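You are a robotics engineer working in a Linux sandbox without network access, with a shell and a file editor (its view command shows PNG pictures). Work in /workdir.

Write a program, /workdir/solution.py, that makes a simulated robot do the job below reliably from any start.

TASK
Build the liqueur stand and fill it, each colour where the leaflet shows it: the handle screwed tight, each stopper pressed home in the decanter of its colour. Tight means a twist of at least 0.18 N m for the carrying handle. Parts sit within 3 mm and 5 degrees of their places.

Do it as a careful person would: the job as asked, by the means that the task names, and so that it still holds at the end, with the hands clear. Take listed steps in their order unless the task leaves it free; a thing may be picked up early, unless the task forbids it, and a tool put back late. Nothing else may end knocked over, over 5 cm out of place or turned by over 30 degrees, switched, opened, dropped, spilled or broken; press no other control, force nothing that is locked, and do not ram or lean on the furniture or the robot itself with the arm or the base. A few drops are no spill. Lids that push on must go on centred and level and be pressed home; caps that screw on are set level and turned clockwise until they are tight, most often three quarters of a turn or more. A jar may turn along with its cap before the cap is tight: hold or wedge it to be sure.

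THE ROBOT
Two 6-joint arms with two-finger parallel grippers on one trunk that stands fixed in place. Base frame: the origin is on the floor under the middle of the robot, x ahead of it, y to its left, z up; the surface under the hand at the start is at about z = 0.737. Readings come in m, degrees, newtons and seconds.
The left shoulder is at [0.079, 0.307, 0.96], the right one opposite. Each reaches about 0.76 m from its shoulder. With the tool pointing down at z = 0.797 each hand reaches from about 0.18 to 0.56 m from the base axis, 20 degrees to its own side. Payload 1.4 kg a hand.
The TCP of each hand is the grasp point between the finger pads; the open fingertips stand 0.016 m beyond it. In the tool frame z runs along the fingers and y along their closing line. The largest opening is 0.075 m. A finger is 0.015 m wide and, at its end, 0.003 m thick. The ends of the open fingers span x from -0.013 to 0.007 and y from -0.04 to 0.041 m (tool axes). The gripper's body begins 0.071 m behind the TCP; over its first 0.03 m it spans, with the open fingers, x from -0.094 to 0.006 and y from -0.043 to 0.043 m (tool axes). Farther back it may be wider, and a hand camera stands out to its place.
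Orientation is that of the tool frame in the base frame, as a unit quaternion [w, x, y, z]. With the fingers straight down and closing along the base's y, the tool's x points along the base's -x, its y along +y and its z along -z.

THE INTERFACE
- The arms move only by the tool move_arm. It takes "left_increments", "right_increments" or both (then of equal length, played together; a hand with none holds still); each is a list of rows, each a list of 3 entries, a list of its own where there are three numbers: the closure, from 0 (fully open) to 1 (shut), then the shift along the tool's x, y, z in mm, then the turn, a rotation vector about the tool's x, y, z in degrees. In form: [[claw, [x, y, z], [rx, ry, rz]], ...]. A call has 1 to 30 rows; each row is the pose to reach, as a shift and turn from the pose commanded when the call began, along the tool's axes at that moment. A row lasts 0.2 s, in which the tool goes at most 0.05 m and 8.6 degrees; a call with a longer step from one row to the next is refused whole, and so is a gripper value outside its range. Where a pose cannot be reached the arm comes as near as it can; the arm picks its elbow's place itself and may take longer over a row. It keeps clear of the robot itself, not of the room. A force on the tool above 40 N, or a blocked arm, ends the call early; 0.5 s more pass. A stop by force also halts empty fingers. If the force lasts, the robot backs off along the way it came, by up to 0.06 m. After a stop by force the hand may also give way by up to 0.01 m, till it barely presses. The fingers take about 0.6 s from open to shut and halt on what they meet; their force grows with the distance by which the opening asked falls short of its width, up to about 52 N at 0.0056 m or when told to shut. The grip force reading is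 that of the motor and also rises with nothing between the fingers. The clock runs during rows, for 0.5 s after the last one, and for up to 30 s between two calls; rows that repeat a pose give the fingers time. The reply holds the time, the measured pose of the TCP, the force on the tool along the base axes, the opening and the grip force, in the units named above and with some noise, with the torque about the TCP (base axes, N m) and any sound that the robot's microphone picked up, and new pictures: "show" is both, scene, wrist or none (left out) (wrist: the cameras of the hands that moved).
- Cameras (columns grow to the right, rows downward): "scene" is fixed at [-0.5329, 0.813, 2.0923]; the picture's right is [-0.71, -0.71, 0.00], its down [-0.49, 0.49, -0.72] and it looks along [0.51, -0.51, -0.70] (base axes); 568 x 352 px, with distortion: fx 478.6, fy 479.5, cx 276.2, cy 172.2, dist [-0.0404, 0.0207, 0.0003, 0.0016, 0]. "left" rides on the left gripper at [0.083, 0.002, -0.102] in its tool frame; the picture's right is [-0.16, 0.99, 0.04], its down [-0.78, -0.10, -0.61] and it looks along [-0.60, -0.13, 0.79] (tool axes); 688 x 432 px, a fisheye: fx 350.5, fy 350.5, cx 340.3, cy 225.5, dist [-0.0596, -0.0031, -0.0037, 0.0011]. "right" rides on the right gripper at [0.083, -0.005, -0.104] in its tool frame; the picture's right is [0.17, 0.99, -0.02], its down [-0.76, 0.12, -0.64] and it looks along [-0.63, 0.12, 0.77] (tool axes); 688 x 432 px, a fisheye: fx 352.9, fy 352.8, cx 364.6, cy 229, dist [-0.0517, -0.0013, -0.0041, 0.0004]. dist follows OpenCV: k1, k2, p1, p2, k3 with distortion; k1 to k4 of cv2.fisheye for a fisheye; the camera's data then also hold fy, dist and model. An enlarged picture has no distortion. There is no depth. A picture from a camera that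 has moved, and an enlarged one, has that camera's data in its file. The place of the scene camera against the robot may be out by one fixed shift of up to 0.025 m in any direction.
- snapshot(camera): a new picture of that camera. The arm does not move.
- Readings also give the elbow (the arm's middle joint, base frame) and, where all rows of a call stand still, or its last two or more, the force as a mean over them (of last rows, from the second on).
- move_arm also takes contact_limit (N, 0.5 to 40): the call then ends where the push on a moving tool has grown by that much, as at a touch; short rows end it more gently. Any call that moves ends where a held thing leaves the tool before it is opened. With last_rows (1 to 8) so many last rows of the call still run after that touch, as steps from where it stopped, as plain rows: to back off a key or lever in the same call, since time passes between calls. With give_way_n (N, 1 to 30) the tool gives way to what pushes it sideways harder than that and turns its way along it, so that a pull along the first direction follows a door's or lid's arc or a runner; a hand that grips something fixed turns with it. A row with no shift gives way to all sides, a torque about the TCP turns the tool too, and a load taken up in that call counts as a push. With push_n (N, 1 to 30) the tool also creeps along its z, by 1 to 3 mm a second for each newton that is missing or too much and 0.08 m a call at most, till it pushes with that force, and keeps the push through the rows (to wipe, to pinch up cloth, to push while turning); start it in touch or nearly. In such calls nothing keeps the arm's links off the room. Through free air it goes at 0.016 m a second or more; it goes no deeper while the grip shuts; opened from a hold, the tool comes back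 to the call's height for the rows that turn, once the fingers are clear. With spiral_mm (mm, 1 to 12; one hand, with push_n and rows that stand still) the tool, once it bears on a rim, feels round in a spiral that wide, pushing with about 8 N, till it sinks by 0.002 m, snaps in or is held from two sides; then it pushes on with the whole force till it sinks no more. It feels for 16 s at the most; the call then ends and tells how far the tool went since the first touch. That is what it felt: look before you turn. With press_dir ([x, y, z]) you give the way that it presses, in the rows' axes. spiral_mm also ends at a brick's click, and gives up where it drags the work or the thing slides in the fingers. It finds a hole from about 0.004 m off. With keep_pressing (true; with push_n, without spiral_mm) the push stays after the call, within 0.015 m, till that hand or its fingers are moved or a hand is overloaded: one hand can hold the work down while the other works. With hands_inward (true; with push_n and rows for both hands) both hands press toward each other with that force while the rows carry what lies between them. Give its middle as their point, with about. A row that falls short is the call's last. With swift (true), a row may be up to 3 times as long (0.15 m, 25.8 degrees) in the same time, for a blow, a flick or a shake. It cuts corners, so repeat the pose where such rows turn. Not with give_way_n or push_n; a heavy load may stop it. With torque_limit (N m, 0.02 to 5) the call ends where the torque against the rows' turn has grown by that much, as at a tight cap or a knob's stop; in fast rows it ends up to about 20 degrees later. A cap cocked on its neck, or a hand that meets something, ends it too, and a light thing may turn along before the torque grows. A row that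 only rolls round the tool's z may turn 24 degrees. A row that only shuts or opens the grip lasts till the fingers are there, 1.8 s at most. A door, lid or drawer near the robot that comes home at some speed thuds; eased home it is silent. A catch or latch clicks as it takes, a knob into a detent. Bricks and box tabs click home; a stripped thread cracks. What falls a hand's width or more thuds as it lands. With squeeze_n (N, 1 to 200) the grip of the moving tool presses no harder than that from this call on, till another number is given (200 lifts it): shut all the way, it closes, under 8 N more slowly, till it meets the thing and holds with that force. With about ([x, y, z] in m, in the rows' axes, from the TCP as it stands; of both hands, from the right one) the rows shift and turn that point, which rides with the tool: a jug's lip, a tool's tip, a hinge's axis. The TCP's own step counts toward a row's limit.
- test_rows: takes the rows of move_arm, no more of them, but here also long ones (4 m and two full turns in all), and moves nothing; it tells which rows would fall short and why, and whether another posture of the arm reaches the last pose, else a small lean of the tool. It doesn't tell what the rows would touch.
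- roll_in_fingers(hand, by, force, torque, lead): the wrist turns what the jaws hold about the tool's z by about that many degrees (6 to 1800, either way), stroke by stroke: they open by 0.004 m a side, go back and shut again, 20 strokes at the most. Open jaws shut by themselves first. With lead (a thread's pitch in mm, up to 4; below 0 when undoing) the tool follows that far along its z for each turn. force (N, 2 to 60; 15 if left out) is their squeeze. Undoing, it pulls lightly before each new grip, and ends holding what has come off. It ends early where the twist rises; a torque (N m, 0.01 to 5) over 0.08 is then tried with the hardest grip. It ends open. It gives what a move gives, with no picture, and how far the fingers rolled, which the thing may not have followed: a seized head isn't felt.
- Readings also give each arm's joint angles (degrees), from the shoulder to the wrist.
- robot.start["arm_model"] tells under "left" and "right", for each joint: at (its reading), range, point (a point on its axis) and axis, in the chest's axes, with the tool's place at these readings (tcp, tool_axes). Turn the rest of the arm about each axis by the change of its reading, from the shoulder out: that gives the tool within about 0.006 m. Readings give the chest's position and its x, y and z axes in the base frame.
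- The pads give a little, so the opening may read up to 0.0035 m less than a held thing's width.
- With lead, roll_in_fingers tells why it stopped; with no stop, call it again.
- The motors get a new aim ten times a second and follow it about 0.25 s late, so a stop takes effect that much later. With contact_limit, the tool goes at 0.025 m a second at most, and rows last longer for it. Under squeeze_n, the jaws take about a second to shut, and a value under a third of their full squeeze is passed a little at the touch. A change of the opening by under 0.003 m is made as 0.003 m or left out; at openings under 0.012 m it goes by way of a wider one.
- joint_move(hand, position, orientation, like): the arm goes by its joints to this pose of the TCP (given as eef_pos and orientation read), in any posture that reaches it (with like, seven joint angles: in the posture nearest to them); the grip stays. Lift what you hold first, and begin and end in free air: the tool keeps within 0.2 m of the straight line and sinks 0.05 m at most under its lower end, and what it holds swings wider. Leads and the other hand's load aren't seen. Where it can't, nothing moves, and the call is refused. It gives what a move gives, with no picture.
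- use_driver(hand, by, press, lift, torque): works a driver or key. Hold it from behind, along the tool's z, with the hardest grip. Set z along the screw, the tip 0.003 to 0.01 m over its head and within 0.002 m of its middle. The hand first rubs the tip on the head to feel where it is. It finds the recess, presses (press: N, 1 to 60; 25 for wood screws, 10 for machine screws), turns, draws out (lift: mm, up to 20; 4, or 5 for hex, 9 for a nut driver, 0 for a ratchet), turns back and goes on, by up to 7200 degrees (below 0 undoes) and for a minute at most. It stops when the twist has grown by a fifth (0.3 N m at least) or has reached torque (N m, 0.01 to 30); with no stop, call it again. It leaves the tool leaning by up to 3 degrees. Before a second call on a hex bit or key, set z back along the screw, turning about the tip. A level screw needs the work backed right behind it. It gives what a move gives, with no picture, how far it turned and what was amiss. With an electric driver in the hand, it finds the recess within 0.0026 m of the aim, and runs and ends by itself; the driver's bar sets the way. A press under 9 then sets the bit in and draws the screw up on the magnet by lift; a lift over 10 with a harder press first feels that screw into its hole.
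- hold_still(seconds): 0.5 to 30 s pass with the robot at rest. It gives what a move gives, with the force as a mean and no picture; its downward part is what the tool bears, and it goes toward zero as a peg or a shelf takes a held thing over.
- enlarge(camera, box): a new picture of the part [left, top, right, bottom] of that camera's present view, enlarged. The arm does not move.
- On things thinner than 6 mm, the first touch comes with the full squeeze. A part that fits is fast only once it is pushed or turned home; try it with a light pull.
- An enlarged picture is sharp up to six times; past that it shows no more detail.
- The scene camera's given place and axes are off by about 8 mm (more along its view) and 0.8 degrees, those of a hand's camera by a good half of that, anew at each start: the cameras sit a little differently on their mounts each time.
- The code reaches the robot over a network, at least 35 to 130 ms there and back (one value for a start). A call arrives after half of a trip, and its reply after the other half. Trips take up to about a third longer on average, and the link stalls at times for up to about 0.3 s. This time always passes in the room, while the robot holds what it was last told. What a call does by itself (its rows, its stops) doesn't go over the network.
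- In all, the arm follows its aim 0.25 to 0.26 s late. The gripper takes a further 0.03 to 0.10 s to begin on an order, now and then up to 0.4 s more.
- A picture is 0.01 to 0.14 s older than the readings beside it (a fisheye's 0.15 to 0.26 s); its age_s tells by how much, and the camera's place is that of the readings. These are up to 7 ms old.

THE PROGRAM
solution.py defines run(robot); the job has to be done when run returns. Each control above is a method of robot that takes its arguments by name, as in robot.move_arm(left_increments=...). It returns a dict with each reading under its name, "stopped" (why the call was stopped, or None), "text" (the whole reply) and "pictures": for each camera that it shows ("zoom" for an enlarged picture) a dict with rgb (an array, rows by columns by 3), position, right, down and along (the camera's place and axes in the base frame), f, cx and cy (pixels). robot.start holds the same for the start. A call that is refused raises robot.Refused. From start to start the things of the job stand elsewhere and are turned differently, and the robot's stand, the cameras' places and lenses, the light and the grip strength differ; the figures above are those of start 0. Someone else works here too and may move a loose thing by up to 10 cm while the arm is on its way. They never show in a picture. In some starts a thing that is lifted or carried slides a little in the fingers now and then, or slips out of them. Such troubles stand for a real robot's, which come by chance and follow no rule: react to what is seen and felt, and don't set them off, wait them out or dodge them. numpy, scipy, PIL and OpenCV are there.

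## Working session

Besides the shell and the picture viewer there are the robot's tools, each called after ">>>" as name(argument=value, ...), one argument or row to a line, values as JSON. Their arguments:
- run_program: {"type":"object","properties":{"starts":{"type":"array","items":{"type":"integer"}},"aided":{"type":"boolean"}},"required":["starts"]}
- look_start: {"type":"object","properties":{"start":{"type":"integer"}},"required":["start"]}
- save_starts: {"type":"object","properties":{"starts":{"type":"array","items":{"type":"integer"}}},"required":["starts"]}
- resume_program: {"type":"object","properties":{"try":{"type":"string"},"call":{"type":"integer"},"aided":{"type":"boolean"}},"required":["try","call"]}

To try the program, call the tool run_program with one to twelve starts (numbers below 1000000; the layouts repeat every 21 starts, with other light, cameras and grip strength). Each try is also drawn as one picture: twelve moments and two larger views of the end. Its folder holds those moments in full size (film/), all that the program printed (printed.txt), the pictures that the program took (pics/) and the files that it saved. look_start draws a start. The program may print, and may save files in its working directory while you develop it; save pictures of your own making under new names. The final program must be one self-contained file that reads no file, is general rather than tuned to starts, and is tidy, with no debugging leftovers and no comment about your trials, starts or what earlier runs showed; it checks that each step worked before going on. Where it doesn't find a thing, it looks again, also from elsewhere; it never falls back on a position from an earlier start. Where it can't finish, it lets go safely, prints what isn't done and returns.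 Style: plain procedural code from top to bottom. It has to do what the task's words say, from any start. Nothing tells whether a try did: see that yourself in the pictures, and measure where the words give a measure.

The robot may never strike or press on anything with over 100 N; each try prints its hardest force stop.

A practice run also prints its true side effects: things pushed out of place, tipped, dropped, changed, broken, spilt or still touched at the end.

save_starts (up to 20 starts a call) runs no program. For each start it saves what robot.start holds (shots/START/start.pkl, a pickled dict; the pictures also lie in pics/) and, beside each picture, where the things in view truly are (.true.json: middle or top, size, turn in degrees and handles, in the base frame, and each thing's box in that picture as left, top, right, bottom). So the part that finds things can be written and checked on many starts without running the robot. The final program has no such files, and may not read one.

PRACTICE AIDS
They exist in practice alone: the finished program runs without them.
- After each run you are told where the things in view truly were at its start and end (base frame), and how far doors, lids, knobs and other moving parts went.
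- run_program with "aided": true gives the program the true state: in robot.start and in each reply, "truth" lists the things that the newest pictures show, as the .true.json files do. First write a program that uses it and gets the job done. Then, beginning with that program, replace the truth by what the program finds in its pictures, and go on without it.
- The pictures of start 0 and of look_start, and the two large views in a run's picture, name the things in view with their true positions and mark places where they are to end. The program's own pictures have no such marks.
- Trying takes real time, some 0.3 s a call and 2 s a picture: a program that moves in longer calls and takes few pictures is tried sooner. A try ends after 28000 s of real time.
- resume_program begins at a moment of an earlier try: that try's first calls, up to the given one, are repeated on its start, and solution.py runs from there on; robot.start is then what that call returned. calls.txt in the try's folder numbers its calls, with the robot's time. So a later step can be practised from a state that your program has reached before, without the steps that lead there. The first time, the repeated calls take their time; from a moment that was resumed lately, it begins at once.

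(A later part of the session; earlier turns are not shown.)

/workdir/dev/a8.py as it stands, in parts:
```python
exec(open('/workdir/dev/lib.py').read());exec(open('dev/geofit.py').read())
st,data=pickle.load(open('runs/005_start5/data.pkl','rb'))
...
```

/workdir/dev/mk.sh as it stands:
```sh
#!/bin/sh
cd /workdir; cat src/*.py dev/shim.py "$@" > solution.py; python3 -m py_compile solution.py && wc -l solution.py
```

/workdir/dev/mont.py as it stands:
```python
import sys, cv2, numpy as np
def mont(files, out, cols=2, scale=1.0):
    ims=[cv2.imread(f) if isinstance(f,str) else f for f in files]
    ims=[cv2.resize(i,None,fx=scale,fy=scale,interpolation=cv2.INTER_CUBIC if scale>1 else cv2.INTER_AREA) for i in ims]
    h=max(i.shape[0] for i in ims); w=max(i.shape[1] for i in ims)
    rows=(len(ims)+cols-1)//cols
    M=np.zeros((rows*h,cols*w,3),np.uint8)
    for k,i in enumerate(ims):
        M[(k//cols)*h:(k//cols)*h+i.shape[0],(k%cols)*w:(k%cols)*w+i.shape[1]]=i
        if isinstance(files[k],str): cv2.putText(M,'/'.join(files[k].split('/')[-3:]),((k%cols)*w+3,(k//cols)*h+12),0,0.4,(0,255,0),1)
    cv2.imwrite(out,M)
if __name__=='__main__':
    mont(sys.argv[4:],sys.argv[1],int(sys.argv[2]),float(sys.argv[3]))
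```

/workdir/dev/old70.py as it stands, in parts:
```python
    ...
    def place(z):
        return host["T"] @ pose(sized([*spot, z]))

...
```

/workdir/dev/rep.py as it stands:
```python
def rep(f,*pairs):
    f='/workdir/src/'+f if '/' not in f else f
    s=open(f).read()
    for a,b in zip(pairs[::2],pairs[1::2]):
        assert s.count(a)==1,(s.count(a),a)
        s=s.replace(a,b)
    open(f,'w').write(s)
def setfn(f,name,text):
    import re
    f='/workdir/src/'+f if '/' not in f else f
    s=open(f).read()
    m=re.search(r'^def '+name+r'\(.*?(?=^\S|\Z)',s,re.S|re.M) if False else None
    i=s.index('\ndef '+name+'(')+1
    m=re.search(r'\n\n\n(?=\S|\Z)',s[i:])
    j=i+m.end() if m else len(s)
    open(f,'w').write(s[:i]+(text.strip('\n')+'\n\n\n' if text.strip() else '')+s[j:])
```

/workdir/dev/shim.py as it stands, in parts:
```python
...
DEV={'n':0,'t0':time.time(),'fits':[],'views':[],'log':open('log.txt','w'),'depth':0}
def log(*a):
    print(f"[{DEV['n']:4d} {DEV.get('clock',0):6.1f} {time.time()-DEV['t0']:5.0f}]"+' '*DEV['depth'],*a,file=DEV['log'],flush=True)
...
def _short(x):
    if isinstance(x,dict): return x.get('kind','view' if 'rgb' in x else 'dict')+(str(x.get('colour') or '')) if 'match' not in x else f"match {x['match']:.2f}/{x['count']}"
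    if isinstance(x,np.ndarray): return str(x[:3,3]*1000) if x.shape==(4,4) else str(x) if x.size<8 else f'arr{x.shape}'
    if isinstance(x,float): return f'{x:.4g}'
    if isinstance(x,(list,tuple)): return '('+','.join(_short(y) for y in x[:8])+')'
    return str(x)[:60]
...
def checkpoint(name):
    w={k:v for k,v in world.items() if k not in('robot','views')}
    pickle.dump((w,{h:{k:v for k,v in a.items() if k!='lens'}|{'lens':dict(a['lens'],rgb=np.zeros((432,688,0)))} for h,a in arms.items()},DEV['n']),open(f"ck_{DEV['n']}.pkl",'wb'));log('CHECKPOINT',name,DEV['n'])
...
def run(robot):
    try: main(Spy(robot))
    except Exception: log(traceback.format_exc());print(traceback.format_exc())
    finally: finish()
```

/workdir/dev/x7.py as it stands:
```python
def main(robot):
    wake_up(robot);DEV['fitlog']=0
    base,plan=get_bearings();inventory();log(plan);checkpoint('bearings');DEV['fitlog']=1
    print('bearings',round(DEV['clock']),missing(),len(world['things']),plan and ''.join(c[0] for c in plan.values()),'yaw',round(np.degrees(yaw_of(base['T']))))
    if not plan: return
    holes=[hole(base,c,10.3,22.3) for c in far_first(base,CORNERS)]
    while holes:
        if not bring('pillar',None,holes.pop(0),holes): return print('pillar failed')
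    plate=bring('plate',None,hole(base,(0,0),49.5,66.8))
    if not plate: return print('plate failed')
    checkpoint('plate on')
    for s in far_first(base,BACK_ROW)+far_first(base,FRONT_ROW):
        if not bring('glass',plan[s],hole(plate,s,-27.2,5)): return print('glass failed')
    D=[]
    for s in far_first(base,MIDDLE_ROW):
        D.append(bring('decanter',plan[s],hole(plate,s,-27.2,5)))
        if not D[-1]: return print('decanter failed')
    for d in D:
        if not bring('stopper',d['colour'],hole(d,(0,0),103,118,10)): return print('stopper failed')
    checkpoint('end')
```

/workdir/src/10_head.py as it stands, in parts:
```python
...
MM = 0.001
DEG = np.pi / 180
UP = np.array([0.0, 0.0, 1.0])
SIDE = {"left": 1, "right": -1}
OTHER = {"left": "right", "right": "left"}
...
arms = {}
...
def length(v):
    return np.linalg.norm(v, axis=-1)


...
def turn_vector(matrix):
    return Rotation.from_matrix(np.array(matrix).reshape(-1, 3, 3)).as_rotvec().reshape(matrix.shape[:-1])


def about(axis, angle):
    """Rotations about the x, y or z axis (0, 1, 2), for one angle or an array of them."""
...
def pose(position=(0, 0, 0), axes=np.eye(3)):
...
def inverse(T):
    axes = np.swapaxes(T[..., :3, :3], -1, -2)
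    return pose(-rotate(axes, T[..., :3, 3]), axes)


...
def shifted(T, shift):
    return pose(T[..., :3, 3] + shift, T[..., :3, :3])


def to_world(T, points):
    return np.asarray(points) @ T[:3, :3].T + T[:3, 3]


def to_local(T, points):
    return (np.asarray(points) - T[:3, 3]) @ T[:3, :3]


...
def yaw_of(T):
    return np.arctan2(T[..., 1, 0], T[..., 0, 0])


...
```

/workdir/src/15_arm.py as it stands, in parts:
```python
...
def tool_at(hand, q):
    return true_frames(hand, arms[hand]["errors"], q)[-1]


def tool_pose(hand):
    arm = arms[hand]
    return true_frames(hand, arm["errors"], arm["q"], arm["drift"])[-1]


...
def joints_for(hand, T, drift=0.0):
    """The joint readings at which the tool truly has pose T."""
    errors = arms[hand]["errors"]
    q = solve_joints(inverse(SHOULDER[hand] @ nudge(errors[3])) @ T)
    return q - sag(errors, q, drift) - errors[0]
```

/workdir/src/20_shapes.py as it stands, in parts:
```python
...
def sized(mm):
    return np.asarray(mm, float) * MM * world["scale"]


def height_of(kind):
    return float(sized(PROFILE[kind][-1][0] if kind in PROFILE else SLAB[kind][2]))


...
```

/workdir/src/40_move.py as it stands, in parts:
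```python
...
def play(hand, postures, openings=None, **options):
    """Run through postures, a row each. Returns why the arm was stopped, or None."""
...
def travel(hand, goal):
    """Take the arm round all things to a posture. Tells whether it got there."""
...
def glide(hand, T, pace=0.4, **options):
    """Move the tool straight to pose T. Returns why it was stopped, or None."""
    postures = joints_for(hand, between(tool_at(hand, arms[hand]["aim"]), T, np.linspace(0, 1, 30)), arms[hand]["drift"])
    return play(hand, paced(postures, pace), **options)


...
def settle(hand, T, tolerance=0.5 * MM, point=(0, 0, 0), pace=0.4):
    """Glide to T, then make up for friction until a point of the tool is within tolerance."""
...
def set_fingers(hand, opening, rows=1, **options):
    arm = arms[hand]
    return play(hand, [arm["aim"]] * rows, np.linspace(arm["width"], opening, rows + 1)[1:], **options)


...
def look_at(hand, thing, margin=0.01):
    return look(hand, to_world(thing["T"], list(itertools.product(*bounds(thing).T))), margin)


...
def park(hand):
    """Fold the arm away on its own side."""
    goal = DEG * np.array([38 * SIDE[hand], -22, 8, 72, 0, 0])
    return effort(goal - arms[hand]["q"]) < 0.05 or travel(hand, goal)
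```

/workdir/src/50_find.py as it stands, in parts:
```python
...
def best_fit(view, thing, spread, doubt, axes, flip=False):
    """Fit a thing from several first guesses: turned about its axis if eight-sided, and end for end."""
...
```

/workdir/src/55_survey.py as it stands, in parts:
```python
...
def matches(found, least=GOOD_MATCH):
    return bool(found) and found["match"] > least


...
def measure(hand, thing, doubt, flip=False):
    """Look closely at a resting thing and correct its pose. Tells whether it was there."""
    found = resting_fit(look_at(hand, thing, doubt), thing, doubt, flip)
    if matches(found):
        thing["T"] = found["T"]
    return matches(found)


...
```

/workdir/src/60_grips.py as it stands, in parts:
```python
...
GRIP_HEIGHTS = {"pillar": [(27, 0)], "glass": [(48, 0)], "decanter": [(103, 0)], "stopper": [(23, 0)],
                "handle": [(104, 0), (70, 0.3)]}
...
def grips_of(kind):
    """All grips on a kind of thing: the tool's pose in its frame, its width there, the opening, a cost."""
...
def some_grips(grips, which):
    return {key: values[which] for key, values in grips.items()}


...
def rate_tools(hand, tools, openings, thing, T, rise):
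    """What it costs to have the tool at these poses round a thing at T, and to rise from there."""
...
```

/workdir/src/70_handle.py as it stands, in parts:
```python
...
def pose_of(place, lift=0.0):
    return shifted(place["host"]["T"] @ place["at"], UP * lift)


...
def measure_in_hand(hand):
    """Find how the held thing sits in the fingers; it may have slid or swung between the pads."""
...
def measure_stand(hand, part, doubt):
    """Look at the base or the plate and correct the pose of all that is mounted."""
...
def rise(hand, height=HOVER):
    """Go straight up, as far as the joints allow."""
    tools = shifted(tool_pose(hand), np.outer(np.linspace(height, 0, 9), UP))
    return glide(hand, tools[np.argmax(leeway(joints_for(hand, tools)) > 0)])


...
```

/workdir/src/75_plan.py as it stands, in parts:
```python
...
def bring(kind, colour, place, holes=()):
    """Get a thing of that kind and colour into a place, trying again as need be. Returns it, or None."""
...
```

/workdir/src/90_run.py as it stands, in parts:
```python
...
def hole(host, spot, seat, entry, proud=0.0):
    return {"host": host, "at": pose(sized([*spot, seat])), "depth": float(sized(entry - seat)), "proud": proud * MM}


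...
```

```bash
cd /workdir/dev && cat > ../src/80_fasten.py <<'E'
# ---------------------------------------------------------------- screwing the handle tight

KNOB_OPENING = 0.046
TIGHT_TORQUE = 0.36
LAST_TURN = 15 * DEG


def best_stroke(handle):
    """The hand, its first pose and its clockwise angle for the easiest long turn of the knob."""
    grips, step, best = grips_of("handle"), 7.5 * DEG, (np.inf, None, None, 0)
    grips = some_grips(grips, (grips["cost"] < 0.29) & (grips["T"][:, 0, 2] > -0.3))
    for hand, grip in itertools.product(SIDE, grips["T"]):
        tools = pose(handle["T"][:3, 3], about(2, -step * np.arange(48))) @ grip
        cost = np.tile(rate_tools(hand, tools, np.full(48, KNOB_OPENING), handle, handle["T"], 0.035), 2)
        for first, count in itertools.product(range(48), range(5, 25)):
            total = cost[first:first + count + 1].max() + 36 / (count - 2)
            if total < best[0]:
                best = (total, hand, tools[first], count * step - LAST_TURN)
    return best[1:]


def swing(hand, start, knob, angles, **options):
    """Take the tool clockwise round the upright through the knob, from pose start through the angles."""
    return play(hand, joints_for(hand, pose(knob, about(2, -angles)) @ pose(-knob) @ start), **options)


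def handle_gap(hand, handle, plate):
    """How far the handle's foot is above the plate, or None if the handle isn't seen on its stud."""
    measure_stand(hand, plate, 4 * MM) or measure_stand(hand, plate, 0.015)
    found = best_fit(look_at(hand, handle), handle, (1, 1, 15, 1.5, 1.5, 3), 0, np.eye(3))
    if not matches(found, 0.4):
        return None
    handle["T"] = found["T"]
    return handle["T"][2, 3] - plate["T"][2, 3] - height_of("plate")


def tighten(hand, knob, idle):
    """Turn on in small steps until the twist shows that the handle is tight. Returns the greatest twist."""
    start, twist = tool_at(hand, arms[hand]["aim"]), 0.0
    for angle in np.linspace(0, LAST_TURN, 7)[1:]:
        if twist < TIGHT_TORQUE:
            swing(hand, start, knob, np.array([angle - DEG, angle, angle]))
            twist = max(twist, arms[hand]["torque"][2] - idle)
    return twist


def screw_in(handle, plate):
    """Turn the handle down its stud, stroke by stroke. Tells whether it ended tight."""
    hand, tool, span = best_stroke(handle)
    if not hand:
        return False
    arm, idle, tight = arms[hand], [], False
    park(OTHER[hand])
    arm["opening"] = KNOB_OPENING
    pinch = to_local(tool, handle["T"][:3, 3] + UP * sized(GRIP_HEIGHTS["handle"][0][0]))
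    if not travel(hand, joints_for(hand, shifted(tool, UP * 0.035))):
        return False
    for _ in range(int(2700 * DEG / span)):
        gap = handle_gap(hand, handle, plate)
        if gap is None or (tight and gap < 1.5 * MM):
            break
        knob = np.append(plate["T"][:2, 3], handle["T"][2, 3] + sized(GRIP_HEIGHTS["handle"][0][0]))
        tool = shifted(tool, knob - to_world(tool, pinch))
        if not settle(hand, tool, MM):
            break
        play(hand, [arm["aim"]] * 3, [0.036, 0.03, 0])
        pressed, angles = shifted(tool, -UP * 3 * MM), np.linspace(0, span, int(span / (4 * DEG)) + 2)
        stopped = swing(hand, pressed, knob, angles[1:], torque_limit=0.22)
        turned = -turn_vector(tool_pose(hand)[:3, :3] @ tool[:3, :3].T)[2]
        if stopped:
            tight = tighten(hand, knob, np.median(idle or [0.05])) > 0.24
        else:
            idle.append(arm["torque"][2])
        set_fingers(hand, KNOB_OPENING, 2)
        turned = -turn_vector(tool_at(hand, arm["aim"])[:3, :3] @ tool[:3, :3].T)[2]
        swing(hand, tool, knob, np.linspace(turned, 0, int(abs(turned) / (7 * DEG)) + 2))
    rise(hand)
    return tight and gap is not None and gap < 1.5 * MM


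E
python3 - <<'E'
import sys;sys.path.insert(0,'/workdir/dev')
from rep import *
rep('80_fasten.py','''        turned = -turn_vector(tool_pose(hand)[:3, :3] @ tool[:3, :3].T)[2]
        if stopped''','''        if stopped''')
rep('/workdir/dev/x7.py',"""    checkpoint('plate on')
""","""    H=bring('handle',None,hole(plate,(0,0),8.5,17.3,2))
    if not H: return print('handle failed')
    checkpoint('handle on')
    if not screw_in(H,plate): return print('screw failed')
""","def main(robot):","""_swing,_gap,_lead=swing,handle_gap,lead_in
def swing(h,*a,**k):
    r=_swing(h,*a,**k);log('  swing',round(np.degrees(a[2][-1])),arms[h]['force'],arms[h]['torque'],arms[h]['width']);return r
def handle_gap(h,H,p):
    DEV['fitlog']=0;r=_gap(h,H,p);DEV['fitlog']=1;log('  gap',r and round(r*1000,2),_short(p['T']),round(np.degrees(yaw_of(p['T'])),1));return r
def lead_in(h,place):
    r=_lead(h,place)
    if r and place['host']['kind']=='decanter':
        checkpoint('stopper in');T=tool_at(h,arms[h]['aim']);S=arms[h]['held']
        for z in range(0,16,3):
            if glide(h,shifted(T,-UP*z*MM),.1): break
            DEV['fitlog']=0;measure_in_hand(h);measure(h,place['host'],.002);DEV['fitlog']=1;log('STOPPER',(inverse(pose_of(place))@S['T'])[:3,3]*1000,[(t['name'][-7:],t['foot_top_z']) for t in DEV.get('truth',[]) if length(np.array(t['centre'][:2])-S['T'][:2,3])<.03])
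        glide(h,T)
    return r
def main(robot):""")
E
./mk.sh dev/x7.py
```

```text
1990 solution.py
```

>>> run_program(
  starts=[0,3,7,8,13,16],
  aided=true,
)

```text
start 0: the program ran to its end; ended at 197 s after 88 calls; force stops 0; side effects: none; picture: runs/015_start0/film.png
truly, at the start (base frame, m): liqueur stand base middle [0.467, -0.036, 0.771], turned -89.0 degrees; brass pillar middle [0.402, 0.407, 0.761], turned -72.0 degrees; brass pillar middle [0.289, 0.084, 0.761], turned 51.0 degrees; brass pillar middle [0.328, 0.021, 0.761], turned -171.0 degrees; brass pillar middle [0.307, -0.105, 0.761], turned -133.0 degrees; gallery plate middle [0.509, 0.263, 0.76], turned 103.0 degrees; opaline glass middle [0.408, -0.342, 0.765], turned 113.0 degrees; opaline glass middle [0.365, -0.295, 0.765], turned 34.0 degrees; opaline glass middle [0.621, -0.451, 0.765], turned -155.0 degrees; opaline glass middle [0.332, -0.371, 0.765], turned -56.0 degrees; opaline glass middle [0.613, -0.141, 0.765], turned 146.0 degrees; opaline glass middle [0.32, -0.063, 0.765], turned -49.0 degrees; opaline decanter middle [0.699, -0.434, 0.796], turned 141.0 degrees; opaline decanter middle [0.598, -0.034, 0.796], turned 175.0 degrees; carrying handle middle [0.571, -0.555, 0.753], turned -87.0 degrees; stopper middle [0.283, 0.41, 0.75], turned -74.0 degrees
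truly, at the end (base frame, m): liqueur stand base middle [0.467, -0.036, 0.771], turned -89.0 degrees; brass pillar middle [0.402, 0.407, 0.761], turned -72.0 degrees; brass pillar middle [0.289, 0.084, 0.761], turned 51.0 degrees; brass pillar middle [0.328, 0.021, 0.761], turned -171.0 degrees; brass pillar middle [0.307, -0.105, 0.761], turned -133.0 degrees; gallery plate middle [0.509, 0.263, 0.76], turned 103.0 degrees; opaline glass middle [0.408, -0.342, 0.765], turned 113.0 degrees; opaline glass middle [0.365, -0.295, 0.765], turned 34.0 degrees; opaline glass middle [0.621, -0.451, 0.765], turned -155.0 degrees; opaline glass middle [0.332, -0.371, 0.765], turned -56.0 degrees; opaline glass middle [0.613, -0.141, 0.765], turned 146.0 degrees; opaline glass middle [0.32, -0.063, 0.765], turned -49.0 degrees; opaline decanter middle [0.699, -0.434, 0.796], turned 141.0 degrees; opaline decanter middle [0.598, -0.034, 0.796], turned 175.0 degrees; carrying handle middle [0.571, -0.555, 0.753], turned -87.0 degrees; stopper middle [0.283, 0.41, 0.75], turned -74.0 degrees
Traceback (most recent call last):
  File "solution.py", line 1951, in run
    try: main(Spy(robot))
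         ~~~~^^^^^^^^^^^^
  File "solution.py", line 1971, in main
    print('bearings',round(DEV['clock']),missing(),len(world['things']),plan and ''.join(c[0] for c in plan.values()),'yaw',round(np.degrees(yaw_of(base['T']))))
                                                                                                                                                    ~~~~^^^^^
TypeError: 'NoneType' object is not subscriptable

start 3: the program ran to its end; ended at 260 s after 138 calls; force stops 0; side effects: none; picture: runs/015_start3/film.png
truly, at the start (base frame, m): liqueur stand base middle [0.505, -0.109, 0.782], turned -170.0 degrees; brass pillar middle [0.345, -0.061, 0.772], turned -50.0 degrees; brass pillar middle [0.283, -0.043, 0.772], turned -75.0 degrees; brass pillar middle [0.417, 0.431, 0.772], turned 99.0 degrees; brass pillar middle [0.504, 0.058, 0.772], turned 47.0 degrees; gallery plate middle [0.459, 0.294, 0.775], turned -86.0 degrees; opaline glass middle [0.598, -0.257, 0.776], turned 20.0 degrees; opaline glass middle [0.343, -0.396, 0.776], turned -3.0 degrees; opaline glass middle [0.383, -0.454, 0.776], turned -102.0 degrees; opaline glass middle [0.371, 0.031, 0.776], turned 3.0 degrees; opaline glass middle [0.415, -0.389, 0.776], turned 30.0 degrees; opaline glass middle [0.422, -0.256, 0.776], turned -105.0 degrees; opaline decanter middle [0.556, 0.079, 0.807], turned 95.0 degrees; opaline decanter middle [0.518, -0.266, 0.807], turned 83.0 degrees; carrying handle middle [0.679, -0.332, 0.764], turned -62.0 degrees; stopper middle [0.509, 0.125, 0.761], turned -50.0 degrees
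truly, at the end (base frame, m): liqueur stand base middle [0.505, -0.109, 0.782], turned -170.0 degrees; brass pillar middle [0.345, -0.061, 0.772], turned -50.0 degrees; brass pillar middle [0.283, -0.043, 0.772], turned -75.0 degrees; brass pillar middle [0.417, 0.431, 0.772], turned 99.0 degrees; brass pillar middle [0.504, 0.058, 0.772], turned 47.0 degrees; gallery plate middle [0.459, 0.294, 0.775], turned -86.0 degrees; opaline glass middle [0.598, -0.257, 0.776], turned 20.0 degrees; opaline glass middle [0.343, -0.396, 0.776], turned -3.0 degrees; opaline glass middle [0.383, -0.454, 0.776], turned -102.0 degrees; opaline glass middle [0.371, 0.031, 0.776], turned 3.0 degrees; opaline glass middle [0.415, -0.389, 0.776], turned 30.0 degrees; opaline glass middle [0.422, -0.256, 0.776], turned -105.0 degrees; opaline decanter middle [0.556, 0.079, 0.807], turned 95.0 degrees; opaline decanter middle [0.518, -0.266, 0.807], turned 83.0 degrees; carrying handle middle [0.679, -0.332, 0.764], turned -62.0 degrees; stopper middle [0.509, 0.125, 0.761], turned -50.0 degrees
bearings 260 [] 20 None yaw -171

start 7: the program ran to its end; ended at 263 s after 137 calls; force stops 0; side effects: none; picture: runs/015_start7/film.png
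truly, at the start (base frame, m): liqueur stand base middle [0.549, -0.156, 0.78], turned 145.0 degrees; brass pillar middle [0.316, 0.013, 0.77], turned -160.0 degrees; brass pillar middle [0.296, 0.088, 0.77], turned -50.0 degrees; brass pillar middle [0.431, 0.331, 0.77], turned -9.0 degrees; brass pillar middle [0.419, 0.16, 0.77], turned -37.0 degrees; gallery plate middle [0.568, 0.16, 0.768], turned 101.0 degrees; opaline glass middle [0.363, -0.388, 0.774], turned -58.0 degrees; opaline glass middle [0.486, -0.373, 0.774], turned -79.0 degrees; opaline glass middle [0.586, -0.471, 0.774], turned 157.0 degrees; opaline glass middle [0.729, -0.424, 0.774], turned -84.0 degrees; opaline glass middle [0.67, -0.421, 0.774], turned 102.0 degrees; opaline glass middle [0.378, -0.262, 0.774], turned 118.0 degrees; opaline decanter middle [0.543, -0.357, 0.806], turned 128.0 degrees; opaline decanter middle [0.404, -0.582, 0.806], turned -106.0 degrees; carrying handle middle [0.547, -0.564, 0.762], turned 117.0 degrees; stopper middle [0.296, 0.268, 0.758], turned 97.0 degrees
truly, at the end (base frame, m): liqueur stand base middle [0.549, -0.156, 0.78], turned 145.0 degrees; brass pillar middle [0.316, 0.013, 0.77], turned -160.0 degrees; brass pillar middle [0.296, 0.088, 0.77], turned -50.0 degrees; brass pillar middle [0.431, 0.331, 0.77], turned -9.0 degrees; brass pillar middle [0.419, 0.16, 0.77], turned -37.0 degrees; gallery plate middle [0.568, 0.16, 0.768], turned 101.0 degrees; opaline glass middle [0.363, -0.388, 0.774], turned -58.0 degrees; opaline glass middle [0.486, -0.373, 0.774], turned -79.0 degrees; opaline glass middle [0.586, -0.471, 0.774], turned 157.0 degrees; opaline glass middle [0.729, -0.424, 0.774], turned -84.0 degrees; opaline glass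 middle [0.67, -0.421, 0.774], turned 102.0 degrees; opaline glass middle [0.378, -0.262, 0.774], turned 118.0 degrees; opaline decanter middle [0.543, -0.357, 0.806], turned 128.0 degrees; opaline decanter middle [0.404, -0.582, 0.806], turned -106.0 degrees; carrying handle middle [0.547, -0.564, 0.762], turned 117.0 degrees; stopper middle [0.296, 0.268, 0.758], turned 97.0 degrees
bearings 263 [] 20 bbbpppbp yaw 148
Traceback (most recent call last):
  File "solution.py", line 1951, in run
    try: main(Spy(robot))
         ~~~~^^^^^^^^^^^^
  File "solution.py", line 1975, in main
    if not bring('pillar',None,holes.pop(0),holes): return print('pillar failed')
           ~~~~~^^^^^^^^^^^^^^^^^^^^^^^^^^^^^^^^^^
  File "solution.py", line 1895, in w
    try: r=_f(*a,**k)
           ~~^^^^^^^^
  File "solution.py", line 1747, in bring
    if not pick(hand, thing, move["tool"], move["width"], move["opening"]):
           ~~~~^^^^^^^^^^^^^^^^^^^^^^^^^^^^^^^^^^^^^^^^^^^^^^^^^^^^^^^^^^^
  File "solution.py", line 1894, in w
    log('>',_n,*map(_short,a));DEV['depth']+=1;t=time.process_time()
    ~~~^^^^^^^^^^^^^^^^^^^^^^^
  File "solution.py", line 1885, in _short
    if isinstance(x,dict): return x.get('kind','view' if 'rgb' in x else 'dict')+(str(x.get('colour') or '')) if 'match' not in x else f"match {x['match']:.2f}/{x['count']}"
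                                                                                                                                                                 ~^^^^^^^^^
KeyError: 'count'

start 8: the program ran to its end; ended at 164 s after 95 calls; force stops 0; side effects: none; picture: runs/015_start8/film.png
truly, at the start (base frame, m): liqueur stand base middle [0.471, -0.117, 0.78], turned 2.0 degrees; brass pillar middle [0.407, 0.166, 0.77], turned -41.0 degrees; brass pillar middle [0.308, 0.136, 0.77], turned -177.0 degrees; brass pillar middle [0.423, 0.297, 0.77], turned -60.0 degrees; brass pillar middle [0.501, -0.002, 0.77], turned -136.0 degrees; gallery plate middle [0.625, 0.192, 0.769], turned -72.0 degrees; opaline glass middle [0.53, -0.287, 0.774], turned 135.0 degrees; opaline glass middle [0.634, -0.315, 0.774], turned -119.0 degrees; opaline glass middle [0.36, -0.255, 0.774], turned 171.0 degrees; opaline glass middle [0.359, -0.332, 0.774], turned 131.0 degrees; opaline glass middle [0.377, -0.464, 0.774], turned -29.0 degrees; opaline glass middle [0.486, -0.478, 0.774], turned 63.0 degrees; opaline decanter middle [0.661, -0.097, 0.806], turned -1.0 degrees; opaline decanter middle [0.791, -0.503, 0.806], turned -178.0 degrees; carrying handle middle [0.662, -0.548, 0.762], turned -150.0 degrees; stopper middle [0.475, 0.077, 0.758], turned -87.0 degrees
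truly, at the end (base frame, m): liqueur stand base middle [0.471, -0.117, 0.78], turned 2.0 degrees; brass pillar middle [0.407, 0.166, 0.77], turned -41.0 degrees; brass pillar middle [0.308, 0.136, 0.77], turned -177.0 degrees; brass pillar middle [0.423, 0.297, 0.77], turned -60.0 degrees; brass pillar middle [0.501, -0.002, 0.77], turned -136.0 degrees; gallery plate middle [0.625, 0.192, 0.769], turned -72.0 degrees; opaline glass middle [0.53, -0.287, 0.774], turned 135.0 degrees; opaline glass middle [0.634, -0.315, 0.774], turned -119.0 degrees; opaline glass middle [0.36, -0.255, 0.774], turned 171.0 degrees; opaline glass middle [0.359, -0.332, 0.774], turned 131.0 degrees; opaline glass middle [0.377, -0.464, 0.774], turned -29.0 degrees; opaline glass middle [0.486, -0.478, 0.774], turned 63.0 degrees; opaline decanter middle [0.661, -0.097, 0.806], turned -1.0 degrees; opaline decanter middle [0.791, -0.503, 0.806], turned -178.0 degrees; carrying handle middle [0.662, -0.548, 0.762], turned -150.0 degrees; stopper middle [0.475, 0.077, 0.758], turned -87.0 degrees
bearings 163 [] 20 pppbbbpb yaw 3
Traceback (most recent call last):
  File "solution.py", line 1951, in run
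    try: main(Spy(robot))
         ~~~~^^^^^^^^^^^^
  File "solution.py", line 1975, in main
    if not bring('pillar',None,holes.pop(0),holes): return print('pillar failed')
           ~~~~~^^^^^^^^^^^^^^^^^^^^^^^^^^^^^^^^^^
  File "solution.py", line 1895, in w
    try: r=_f(*a,**k)
           ~~^^^^^^^^
  File "solution.py", line 1747, in bring
    if not pick(hand, thing, move["tool"], move["width"], move["opening"]):
           ~~~~^^^^^^^^^^^^^^^^^^^^^^^^^^^^^^^^^^^^^^^^^^^^^^^^^^^^^^^^^^^
  File "solution.py", line 1894, in w
    log('>',_n,*map(_short,a));DEV['depth']+=1;t=time.process_time()
    ~~~^^^^^^^^^^^^^^^^^^^^^^^
  File "solution.py", line 1885, in _short
    if isinstance(x,dict): return x.get('kind','view' if 'rgb' in x else 'dict')+(str(x.get('colour') or '')) if 'match' not in x else f"match {x['match']:.2f}/{x['count']}"
                                                                                                                                                                 ~^^^^^^^^^
KeyError: 'count'

start 13: the program ran to its end; ended at 346 s after 167 calls; force stops 0; side effects: none; picture: runs/015_start13/film.png
truly, at the start (base frame, m): liqueur stand base middle [0.459, -0.052, 0.779], turned -87.0 degrees; brass pillar middle [0.378, 0.288, 0.769], turned -135.0 degrees; brass pillar middle [0.337, -0.077, 0.769], turned -4.0 degrees; brass pillar middle [0.395, 0.157, 0.769], turned 170.0 degrees; brass pillar middle [0.307, -0.031, 0.769], turned -115.0 degrees; gallery plate middle [0.524, 0.226, 0.767], turned 85.0 degrees; opaline glass middle [0.505, -0.221, 0.773], turned -74.0 degrees; opaline glass middle [0.34, -0.32, 0.773], turned -25.0 degrees; opaline glass middle [0.613, -0.139, 0.773],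 turned -25.0 degrees; opaline glass middle [0.636, -0.229, 0.773], turned 162.0 degrees; opaline glass middle [0.382, -0.495, 0.773], turned 99.0 degrees; opaline glass middle [0.349, -0.24, 0.773], turned 75.0 degrees; opaline decanter middle [0.681, -0.35, 0.807], turned -149.0 degrees; opaline decanter middle [0.624, 0.003, 0.807], turned -97.0 degrees; carrying handle middle [0.433, -0.356, 0.76], turned 138.0 degrees; stopper middle [0.381, 0.317, 0.755], turned -33.0 degrees
truly, at the end (base frame, m): liqueur stand base middle [0.459, -0.052, 0.779], turned -87.0 degrees; brass pillar middle [0.378, 0.288, 0.769], turned -135.0 degrees; brass pillar middle [0.337, -0.077, 0.769], turned -4.0 degrees; brass pillar middle [0.395, 0.157, 0.769], turned 170.0 degrees; brass pillar middle [0.307, -0.031, 0.769], turned -115.0 degrees; gallery plate middle [0.524, 0.226, 0.767], turned 85.0 degrees; opaline glass middle [0.505, -0.221, 0.773], turned -74.0 degrees; opaline glass middle [0.34, -0.32, 0.773], turned -25.0 degrees; opaline glass middle [0.613, -0.139, 0.773], turned -25.0 degrees; opaline glass middle [0.636, -0.229, 0.773], turned 162.0 degrees; opaline glass middle [0.382, -0.495, 0.773], turned 99.0 degrees; opaline glass middle [0.349, -0.24, 0.773], turned 75.0 degrees; opaline decanter middle [0.681, -0.35, 0.807], turned -149.0 degrees; opaline decanter middle [0.624, 0.003, 0.807], turned -97.0 degrees; carrying handle middle [0.433, -0.356, 0.76], turned 138.0 degrees; stopper middle [0.381, 0.317, 0.755], turned -33.0 degrees
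bearings 346 ['glass', 'handle'] 19 None yaw 94

start 16: the program ran to its end; ended at 176 s after 109 calls; force stops 0; side effects: none; picture: runs/015_start16/film.png
truly, at the start (base frame, m): liqueur stand base middle [0.546, -0.074, 0.773], turned 93.0 degrees; brass pillar middle [0.455, 0.251, 0.763], turned 171.0 degrees; brass pillar middle [0.41, 0.012, 0.763], turned 158.0 degrees; brass pillar middle [0.452, 0.197, 0.763], turned 125.0 degrees; brass pillar middle [0.367, 0.046, 0.763], turned 150.0 degrees; gallery plate middle [0.588, 0.25, 0.761], turned -92.0 degrees; opaline glass middle [0.743, -0.289, 0.767], turned 106.0 degrees; opaline glass middle [0.707, -0.127, 0.767], turned -74.0 degrees; opaline glass middle [0.483, -0.516, 0.767], turned -73.0 degrees; opaline glass middle [0.417, -0.273, 0.767], turned -77.0 degrees; opaline glass middle [0.65, -0.253, 0.767], turned 77.0 degrees; opaline glass middle [0.479, -0.256, 0.767], turned -51.0 degrees; opaline decanter middle [0.505, -0.407, 0.799], turned -53.0 degrees; opaline decanter middle [0.402, -0.083, 0.799], turned 176.0 degrees; carrying handle middle [0.652, -0.426, 0.755], turned -128.0 degrees; stopper middle [0.419, -0.216, 0.751], turned -87.0 degrees
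truly, at the end (base frame, m): liqueur stand base middle [0.546, -0.074, 0.773], turned 93.0 degrees; brass pillar middle [0.455, 0.251, 0.763], turned 171.0 degrees; brass pillar middle [0.41, 0.012, 0.763], turned 158.0 degrees; brass pillar middle [0.452, 0.197, 0.763], turned 125.0 degrees; brass pillar middle [0.367, 0.046, 0.763], turned 150.0 degrees; gallery plate middle [0.588, 0.25, 0.761], turned -92.0 degrees; opaline glass middle [0.743, -0.289, 0.767], turned 106.0 degrees; opaline glass middle [0.707, -0.127, 0.767], turned -74.0 degrees; opaline glass middle [0.483, -0.516, 0.767], turned -73.0 degrees; opaline glass middle [0.417, -0.273, 0.767], turned -77.0 degrees; opaline glass middle [0.65, -0.253, 0.767], turned 77.0 degrees; opaline glass middle [0.479, -0.256, 0.767], turned -51.0 degrees; opaline decanter middle [0.505, -0.407, 0.799], turned -53.0 degrees; opaline decanter middle [0.402, -0.083, 0.799], turned 176.0 degrees; carrying handle middle [0.652, -0.426, 0.755], turned -128.0 degrees; stopper middle [0.419, -0.216, 0.751], turned -87.0 degrees
bearings 176 [] 20 pppbbbpb yaw 92
Traceback (most recent call last):
  File "solution.py", line 1951, in run
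    try: main(Spy(robot))
         ~~~~^^^^^^^^^^^^
  File "solution.py", line 1975, in main
    if not bring('pillar',None,holes.pop(0),holes): return print('pillar failed')
           ~~~~~^^^^^^^^^^^^^^^^^^^^^^^^^^^^^^^^^^
  File "solution.py", line 1895, in w
    try: r=_f(*a,**k)
           ~~^^^^^^^^
  File "solution.py", line 1747, in bring
    if not pick(hand, thing, move["tool"], move["width"], move["opening"]):
           ~~~~^^^^^^^^^^^^^^^^^^^^^^^^^^^^^^^^^^^^^^^^^^^^^^^^^^^^^^^^^^^
  File "solution.py", line 1894, in w
    log('>',_n,*map(_short,a));DEV['depth']+=1;t=time.process_time()
    ~~~^^^^^^^^^^^^^^^^^^^^^^^
  File "solution.py", line 1885, in _short
    if isinstance(x,dict): return x.get('kind','view' if 'rgb' in x else 'dict')+(str(x.get('colour') or '')) if 'match' not in x else f"match {x['match']:.2f}/{x['count']}"
                                                                                                                                                                 ~^^^^^^^^^
KeyError: 'count'
```

```bash
cd /workdir/dev && python3 - <<'E'
from rep import *
rep('/workdir/dev/shim.py',"if 'match' not in x else","if 'count' not in x else","print(traceback.format_exc())","print('CRASH',traceback.format_exc().strip().split('\\n')[-1])")
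E
cut -c1-150 ../runs/015_start0/log.txt | head -50; for s in 3 13; do grep -v adjust ../runs/015_start$s/log.txt | grep -v '< scan' | cut -c1-120 | grep -v calibrate | awk '{printf "%s;", $0} END {print ""}' | sed 's/  */ /g'; done
```

```text
[   0    0.0     0] > find_base
[   6   12.9     9] < find_base (base,right) cpu 0.9
[   6   12.9     9] > calibrate right base
[   9   17.7    13]    adjust [0.] 243.8 0.739
[  11   20.3    15]    adjust [1.  1.2] 243.4 0.7357
[  13   25.0    18]    adjust [1.2 1.6 0.5] 242.8 0.7397
[  15   27.1    20]    adjust [1.2 1.7 0.4 0.6] 243.1 0.7384
[  18   32.2    24]    adjust [1.7 2.  0.9 1.  1.4] 242.9 0.7411
[  20   34.7    26]    adjust [1.9 2.4 1.  0.9 1.2 1.4] 242.9 0.7409
[  22   39.2    29]    adjust [2.1 2.4 1.5 1.1 1.2 1.6 1.7] 242.6 0.7411
[  25   46.7    33]    adjust [2.2 2.6 1.5 1.1 1.4 1.4 1.8 0.9] 242.5 0.7413
[  28   54.8    38]    adjust [2.2 2.9 1.4 1.  1.4 1.3 2.2 0.8 1.5] 242.5 0.7415
[  30   59.7    42]    adjust [2.3 2.9 1.4 1.1 1.5 1.5 2.1 0.8 1.6 0.9] 242.5 0.7416
[  30   59.7    42] < calibrate True cpu 1.1
[  30   59.7    42] > calibrate left base
[  34   68.1    49]    adjust [  36.    18.3   34.3   26.8   32.2   34.2   28.8   45.1   33.1   26.8 3059.3] 242.9 0.7402
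[  37   71.4    53]    adjust [ 368.8  336.1  306.3  293.   395.1  359.9  285.9  388.   288.7  270.3 3082.9 2706.7] 245.6 0.7404
[  39   76.0    56]    adjust [ 120.5  157.6  104.3  112.7  115.8  115.8  134.8  107.6   98.2 2906.6 2562.4 2790.1] 244.4 0.7359
[  41   78.2    58]    adjust [ 124.2   94.   109.7   94.9   91.3  129.    98.9   82.7 2920.  2576.  2801.6 2571.8] 244.1 0.7363
[  43   84.5    63]    adjust [  12.8   12.7   12.3    7.6   18.5   13.1   10.3 3079.3 2716.2 2938.5 2693.2   41. ] 242.7 0.7414
[  45   89.4    66]    adjust [   2.3    1.4    2.     0.9    1.4    0.9 3104.1 2741.8 2964.5 2719.5   13.    21.9] 242.5 0.7416
[  47   94.7    69]    adjust [  17.6   16.    32.    28.1   27.1 3034.  2686.4 2904.5 2660.    91.6   73.8   81.1] 242.9 0.7407
[  49  101.2    74]    adjust [  77.9   76.2   63.8   65.2 2935.4 2572.4 2784.5 2616.7  351.1  259.8  237.6  234.6] 242.9 0.741
[  52  108.6    78]    adjust [ 106.2   91.5   85.6 2995.6 2636.6 2848.8 2631.9  179.9  120.7  129.8   92.3 2717.8] 242.6 0.7406
[  55  118.5    84]    adjust [   9.     9.  2992.3 2635.7 2851.5 2654.6  211.9  142.1  122.4  102.2 2724.5  123. ] 242.6 0.7417
[  59  128.1    90]    adjust [  18.7 3061.5 2699.  2913.6 2695.9   84.3   60.6   47.7   35.1 2768.1   44.  2824.5] 242.8 0.7411
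[  61  130.8    93]    adjust [3062.5 2698.4 2914.4 2696.6   82.7   59.3   47.3   34.8 2769.6   42.2 2826.6   65.4] 242.9 0.7408
[  63  134.3    95]    adjust [2715.8 2922.9 2698.3   77.5   55.3   48.9   31.4 2770.3   50.1 2826.1   64.8   41.1] 242.8 0.7409
[  65  139.6    99]    adjust [2954.4 2725.7   15.4   15.1   11.4   15.1 2799.2   18.7 2859.7   13.    11.6    9.4] 242.7 0.7407
[  67  146.0   103]    adjust [2725.7    3.6    5.7    8.2    9.5 2802.6   11.5 2862.4    6.3    6.4    5.7    6.3] 242.7 0.7407
[  71  155.3   109]    adjust [  15.1   21.4   17.2   18.9 2801.    25.7 2859.8   19.5   16.2   18.3   17.9   22.3] 242.6 0.7409
[  75  164.6   115]    adjust [  31.4   30.3   33.9 2789.6   49.2 2844.2   34.7   23.5   37.    31.3   37.6   34.1] 242.8 0.7407
[  77  167.4   117]    adjust [  14.9   15.3 2800.2   19.4 2859.4   14.8   12.4   11.8   12.8   14.1   13.3   16. ] 242.7 0.7404
[  79  173.3   121]    adjust [  14.5 2797.1   21.  2857.1    8.2   11.    12.    10.5   19.4   11.4   11.2   12.2] 242.8 0.7403
[  81  179.1   125]    adjust [2787.9   41.2 2847.3   23.6   21.9   28.5   25.3   36.1   27.8   22.7   22.6   19.2] 242.8 0.7405
[  84  187.6   131]    adjust [   4.1 2864.6    2.1    2.8    4.6    1.6    3.1    2.5    4.6    3.1    2.6    3.7] 242.9 0.74
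[  88  197.4   138]    adjust [2862.1    6.9    3.7    9.2    7.1   13.     7.9    7.7    9.2    5.    12.4   11.1] 242.8 0.7403
[  88  197.4   138] < calibrate False cpu 4.5
[  88  197.4   138]   have unknown None [600.   0. 435.] up 0
[  88  197.4   138]   have unknown None [850.   0. 520.] up 0
[  88  197.4   138] None
[  88  197.4   138] CHECKPOINT bearings 88
[  88  197.4   138] Traceback (most recent call last):
  File "solution.py", line 1951, in run
    try: main(Spy(robot))
         ~~~~^^^^^^^^^^^^
  File "solution.py", line 1971, in main
    print('bearings',round(DEV['clock']),missing(),len(world['things']),plan and ''.join(c[0] for c in plan.values()),'yaw',round(np.degrees(yaw_of(ba
                                                                                                                                                    ~~
TypeError: 'NoneType' object is not subscriptable
[ 0 0.0 0] > find_base;[ 3 6.1 5] < find_base (base,left) cpu 0.5;[ 54 108.0 80] > take_stock {'leaflet', 'stopper', 'handle', 'plate', 'glass', 'pillar',;[ 55 110.2 81] > scan right [ 0.53 -0.1 0.75] 0.25;[ 64 117.5 95] > scan right [ 0.41 -0.37 0.75] 0.25;[ 71 126.0 105] > scan right [ 0.77 -0.25 0.75] 0.25;[ 76 135.3 115] > scan left [0.65 0.23 0.75] 0.25;[ 82 146.6 126] > scan left [0.32 0.08 0.75] 0.25;[ 87 156.5 135] > scan right [ 0.5 -0.1 0.75] 0.25;[ 91 165.9 143] > scan left [0.38 0.38 0.75] 0.25;[ 95 174.2 149] > scan right [ 0.53 -0.67 0.75] 0.25;[ 97 179.7 155] > scan right [ 0.53 -0.1 0.75] 0.25;[ 99 183.2 159] > scan right [0.83 0.02 0.75] 0.25;[ 104 190.8 167] > scan right [ 0.8 -0.64 0.75] 0.25;[ 107 197.7 173] > scan left [0.41 0.26 0.75] 0.25;[ 110 203.4 177] > scan right [ 0.29 -0.19 0.75] 0.25;[ 112 208.0 182] > scan right [ 0.5 -0.13 0.75] 0.25;[ 118 219.3 193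] > scan left [0.74 0.59 0.75] 0.25;[ 121 228.6 200] > scan right [ 0.29 -0.73 0.75] 0.25;[ 124 237.9 208] > scan left [0.38 0.68 0.75] 0.25;[ 126 237.9 212] < take_stock True cpu 31.9;[ 126 237.9 212] > find_front base;[ 126 237.9 212] < find_front True cpu 0.1;[ 126 237.9 212] > read_plan;[ 138 259.8 229] < read_plan None cpu 0.9;[ 138 259.8 229] have base None [ 516.46 -114.18 781.7 ] up 0;[ 138 259.8 229] have decanter pink [569.16 73.02 807. ] up 0.75;[ 138 259.8 229] have glass blue [ 432.36 -259.71 776.23] up 0.81;[ 138 259.8 229] have stopper pink [521.09 119.74 761.75] lying 0.8;[ 138 259.8 229] have stopper blue [314.34 -4.37 761.09] lying 0.86;[ 138 259.8 229] have pillar brass [357.57 -64.89 772.39] up 0.81;[ 138 259.8 229] have pillar brass [295.05 -46.21 772.43] up 0.74;[ 138 259.8 229] have pillar brass [516.54 52.84 772.2 ] up 0.75;[ 138 259.8 229] have decanter blue [ 526.94 -272.06 807.4 ] up 0.66;[ 138 259.8 229] have glass pink [ 351.74 -400.34 775.88] up 0.87;[ 138 259.8 229] have glass pink [ 391.18 -458.92 776.21] up 0.86;[ 138 259.8 229] have glass blue [ 423.43 -393.69 776.06] up 0.88;[ 138 259.8 229] have glass pink [ 608.16 -262.22 776.11] up 0.88;[ 138 259.8 229] have handle brass [ 689.87 -339.23 763.45] lying 0.73;[ 138 259.8 229] have plate wood [474.66 290.28 774.98] up 0.89;[ 138 259.8 229] have rest None [474.67 290.28 759.79] up 0;[ 138 259.8 229] have rack wood [336.42 260.32 760.79] up 0.89;[ 138 259.8 229] have glass blue [384.9 26.63 776.21] up 0.85;[ 138 259.8 229] have pillar brass [433.64 427.71 772.52] up 0.78;[ 138 259.8 229] have leaflet wood [ 275.41 1088.45 885.42] up 0.6;[ 138 259.8 229] None;[ 138 259.8 229] CHECKPOINT bearings 138;[ 138 259.8 229] END cpu 36.375465016;
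[ 0 0.0 0] > find_base;[ 6 15.5 10] < find_base (base,right) cpu 0.8;[ 56 119.3 86] > take_stock {'stopper', 'leaflet', 'handle', 'decanter', 'pillar', 'plat;[ 58 128.7 91] > scan right [ 0.47 -0.04 0.75] 0.25;[ 64 135.2 101] > scan right [ 0.53 -0.34 0.75] 0.25;[ 72 145.8 113] > scan left [0.35 0.2 0.75] 0.25;[ 78 153.1 121] > scan right [ 0.29 -0.25 0.75] 0.25;[ 81 159.3 126] > scan left [0.68 0.26 0.75] 0.25;[ 85 168.2 134] > scan right [ 0.77 -0.13 0.75] 0.25;[ 90 182.2 144] > scan right [ 0.44 -0.04 0.75] 0.25;[ 95 189.2 151] > scan right [ 0.35 -0.43 0.75] 0.25;[ 99 196.5 157] > scan left [0.47 0.53 0.75] 0.25;[ 102 202.9 162] > scan right [ 0.77 -0.49 0.75] 0.25;[ 105 209.3 167] > scan right [ 0.44 -0.07 0.75] 0.25;[ 109 219.4 176] > scan right [ 0.47 -0.7 0.75] 0.25;[ 111 226.8 183] > scan right [ 0.35 -0.31 0.75] 0.25;[ 114 232.7 187] > scan left [0.47 0.17 0.75] 0.25;[ 116 236.7 191] > scan left [0.26 0.41 0.75] 0.25;[ 121 246.6 200] > scan right [ 0.44 -0.07 0.75] 0.25;[ 125 254.5 209] > scan right [ 0.35 -0.34 0.75] 0.25;[ 128 264.1 216] > scan left [0.77 0.65 0.75] 0.25;[ 131 269.4 220] > scan left [0.32 0.2 0.75] 0.25;[ 134 276.2 225] > scan right [ 0.47 -0.07 0.75] 0.25;[ 138 283.6 231] > scan left [0.53 0.23 0.75] 0.25;[ 144 290.5 240] > scan right [ 0.35 -0.34 0.75] 0.25;[ 147 296.9 245] > scan left [0.29 0.77 0.75] 0.25;[ 150 304.7 251] > scan right [ 0.44 -0.04 0.75] 0.25;[ 153 312.6 258] > scan right [ 0.68 -0.31 0.75] 0.25;[ 156 318.1 262] > scan right [ 0.74 -0.79 0.75] 0.25;[ 159 328.6 271] > scan left [0.32 0.23 0.75] 0.25;[ 162 336.4 276] > scan right [ 0.23 -0.76 0.75] 0.25;[ 164 342.7 283] > scan right [ 0.38 -0.37 0.75] 0.25;[ 166 345.9 286] > scan right [ 0.38 -0.13 0.75] 0.25;[ 167 345.9 287] < take_stock False cpu 44.5;[ 167 345.9 287] have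 unknown None [600. 0. 435.] up 0;[ 167 345.9 287] have unknown None [850. 0. 520.] up 0;[ 167 345.9 287] have base None [449.7 -49.38 782.49] up 0;[ 167 345.9 287] have plate wood [511.39 229.19 770.42] up 0.91;[ 167 345.9 287] have glass pink [ 604.85 -134.61 776.51] up 0.82;[ 167 345.9 287] have pillar brass [328.1 -76.68 772.21] up 0.73;[ 167 345.9 287] have rest None [511.39 229.19 758.53] up 0;[ 167 345.9 287] have leaflet wood [ 351.92 -252.59 882.55] up 0.97;[ 167 345.9 287] have decanter pink [ 676.61 -342.97 810.05] up 0.71;[ 167 345.9 287] have glass pink [ 498.23 -217.56 776.62] up 0.85;[ 167 345.9 287] have glass blue [ 629.68 -223.66 776.65] up 0.84;[ 167 345.9 287] have rack wood [309.04 217.33 760.14] up 0.99;[ 167 345.9 287] have pillar brass [381.2 159.1 772.33] up 0.83;[ 167 345.9 287] have pillar brass [362.4 289.63 772.33] up 0.79;[ 167 345.9 287] have stopper pink [365.42 318.49 759.42] lying 0.73;[ 167 345.9 287] have pillar brass [297.16 -31.01 772.19] up 0.77;[ 167 345.9 287] have glass blue [ 377.78 -493.15 776.58] up 0.83;[ 167 345.9 287] have stopper blue [254.85 374.23 760.11] lying 0.75;[ 167 345.9 287] have decanter blue [613.67 8.19 809.96] up 0.7;[ 167 345.9 287] None;[ 167 345.9 287] CHECKPOINT bearings 167;[ 167 345.9 287] END cpu 48.690207245;
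```

```bash
cd /workdir/dev && python3 show.py a 5 0.45 '015_3:n in (72,100,101,102,77,113,126)' '015_13:n in (59,60,61,62,86,87,88)'
```

```text
12
```

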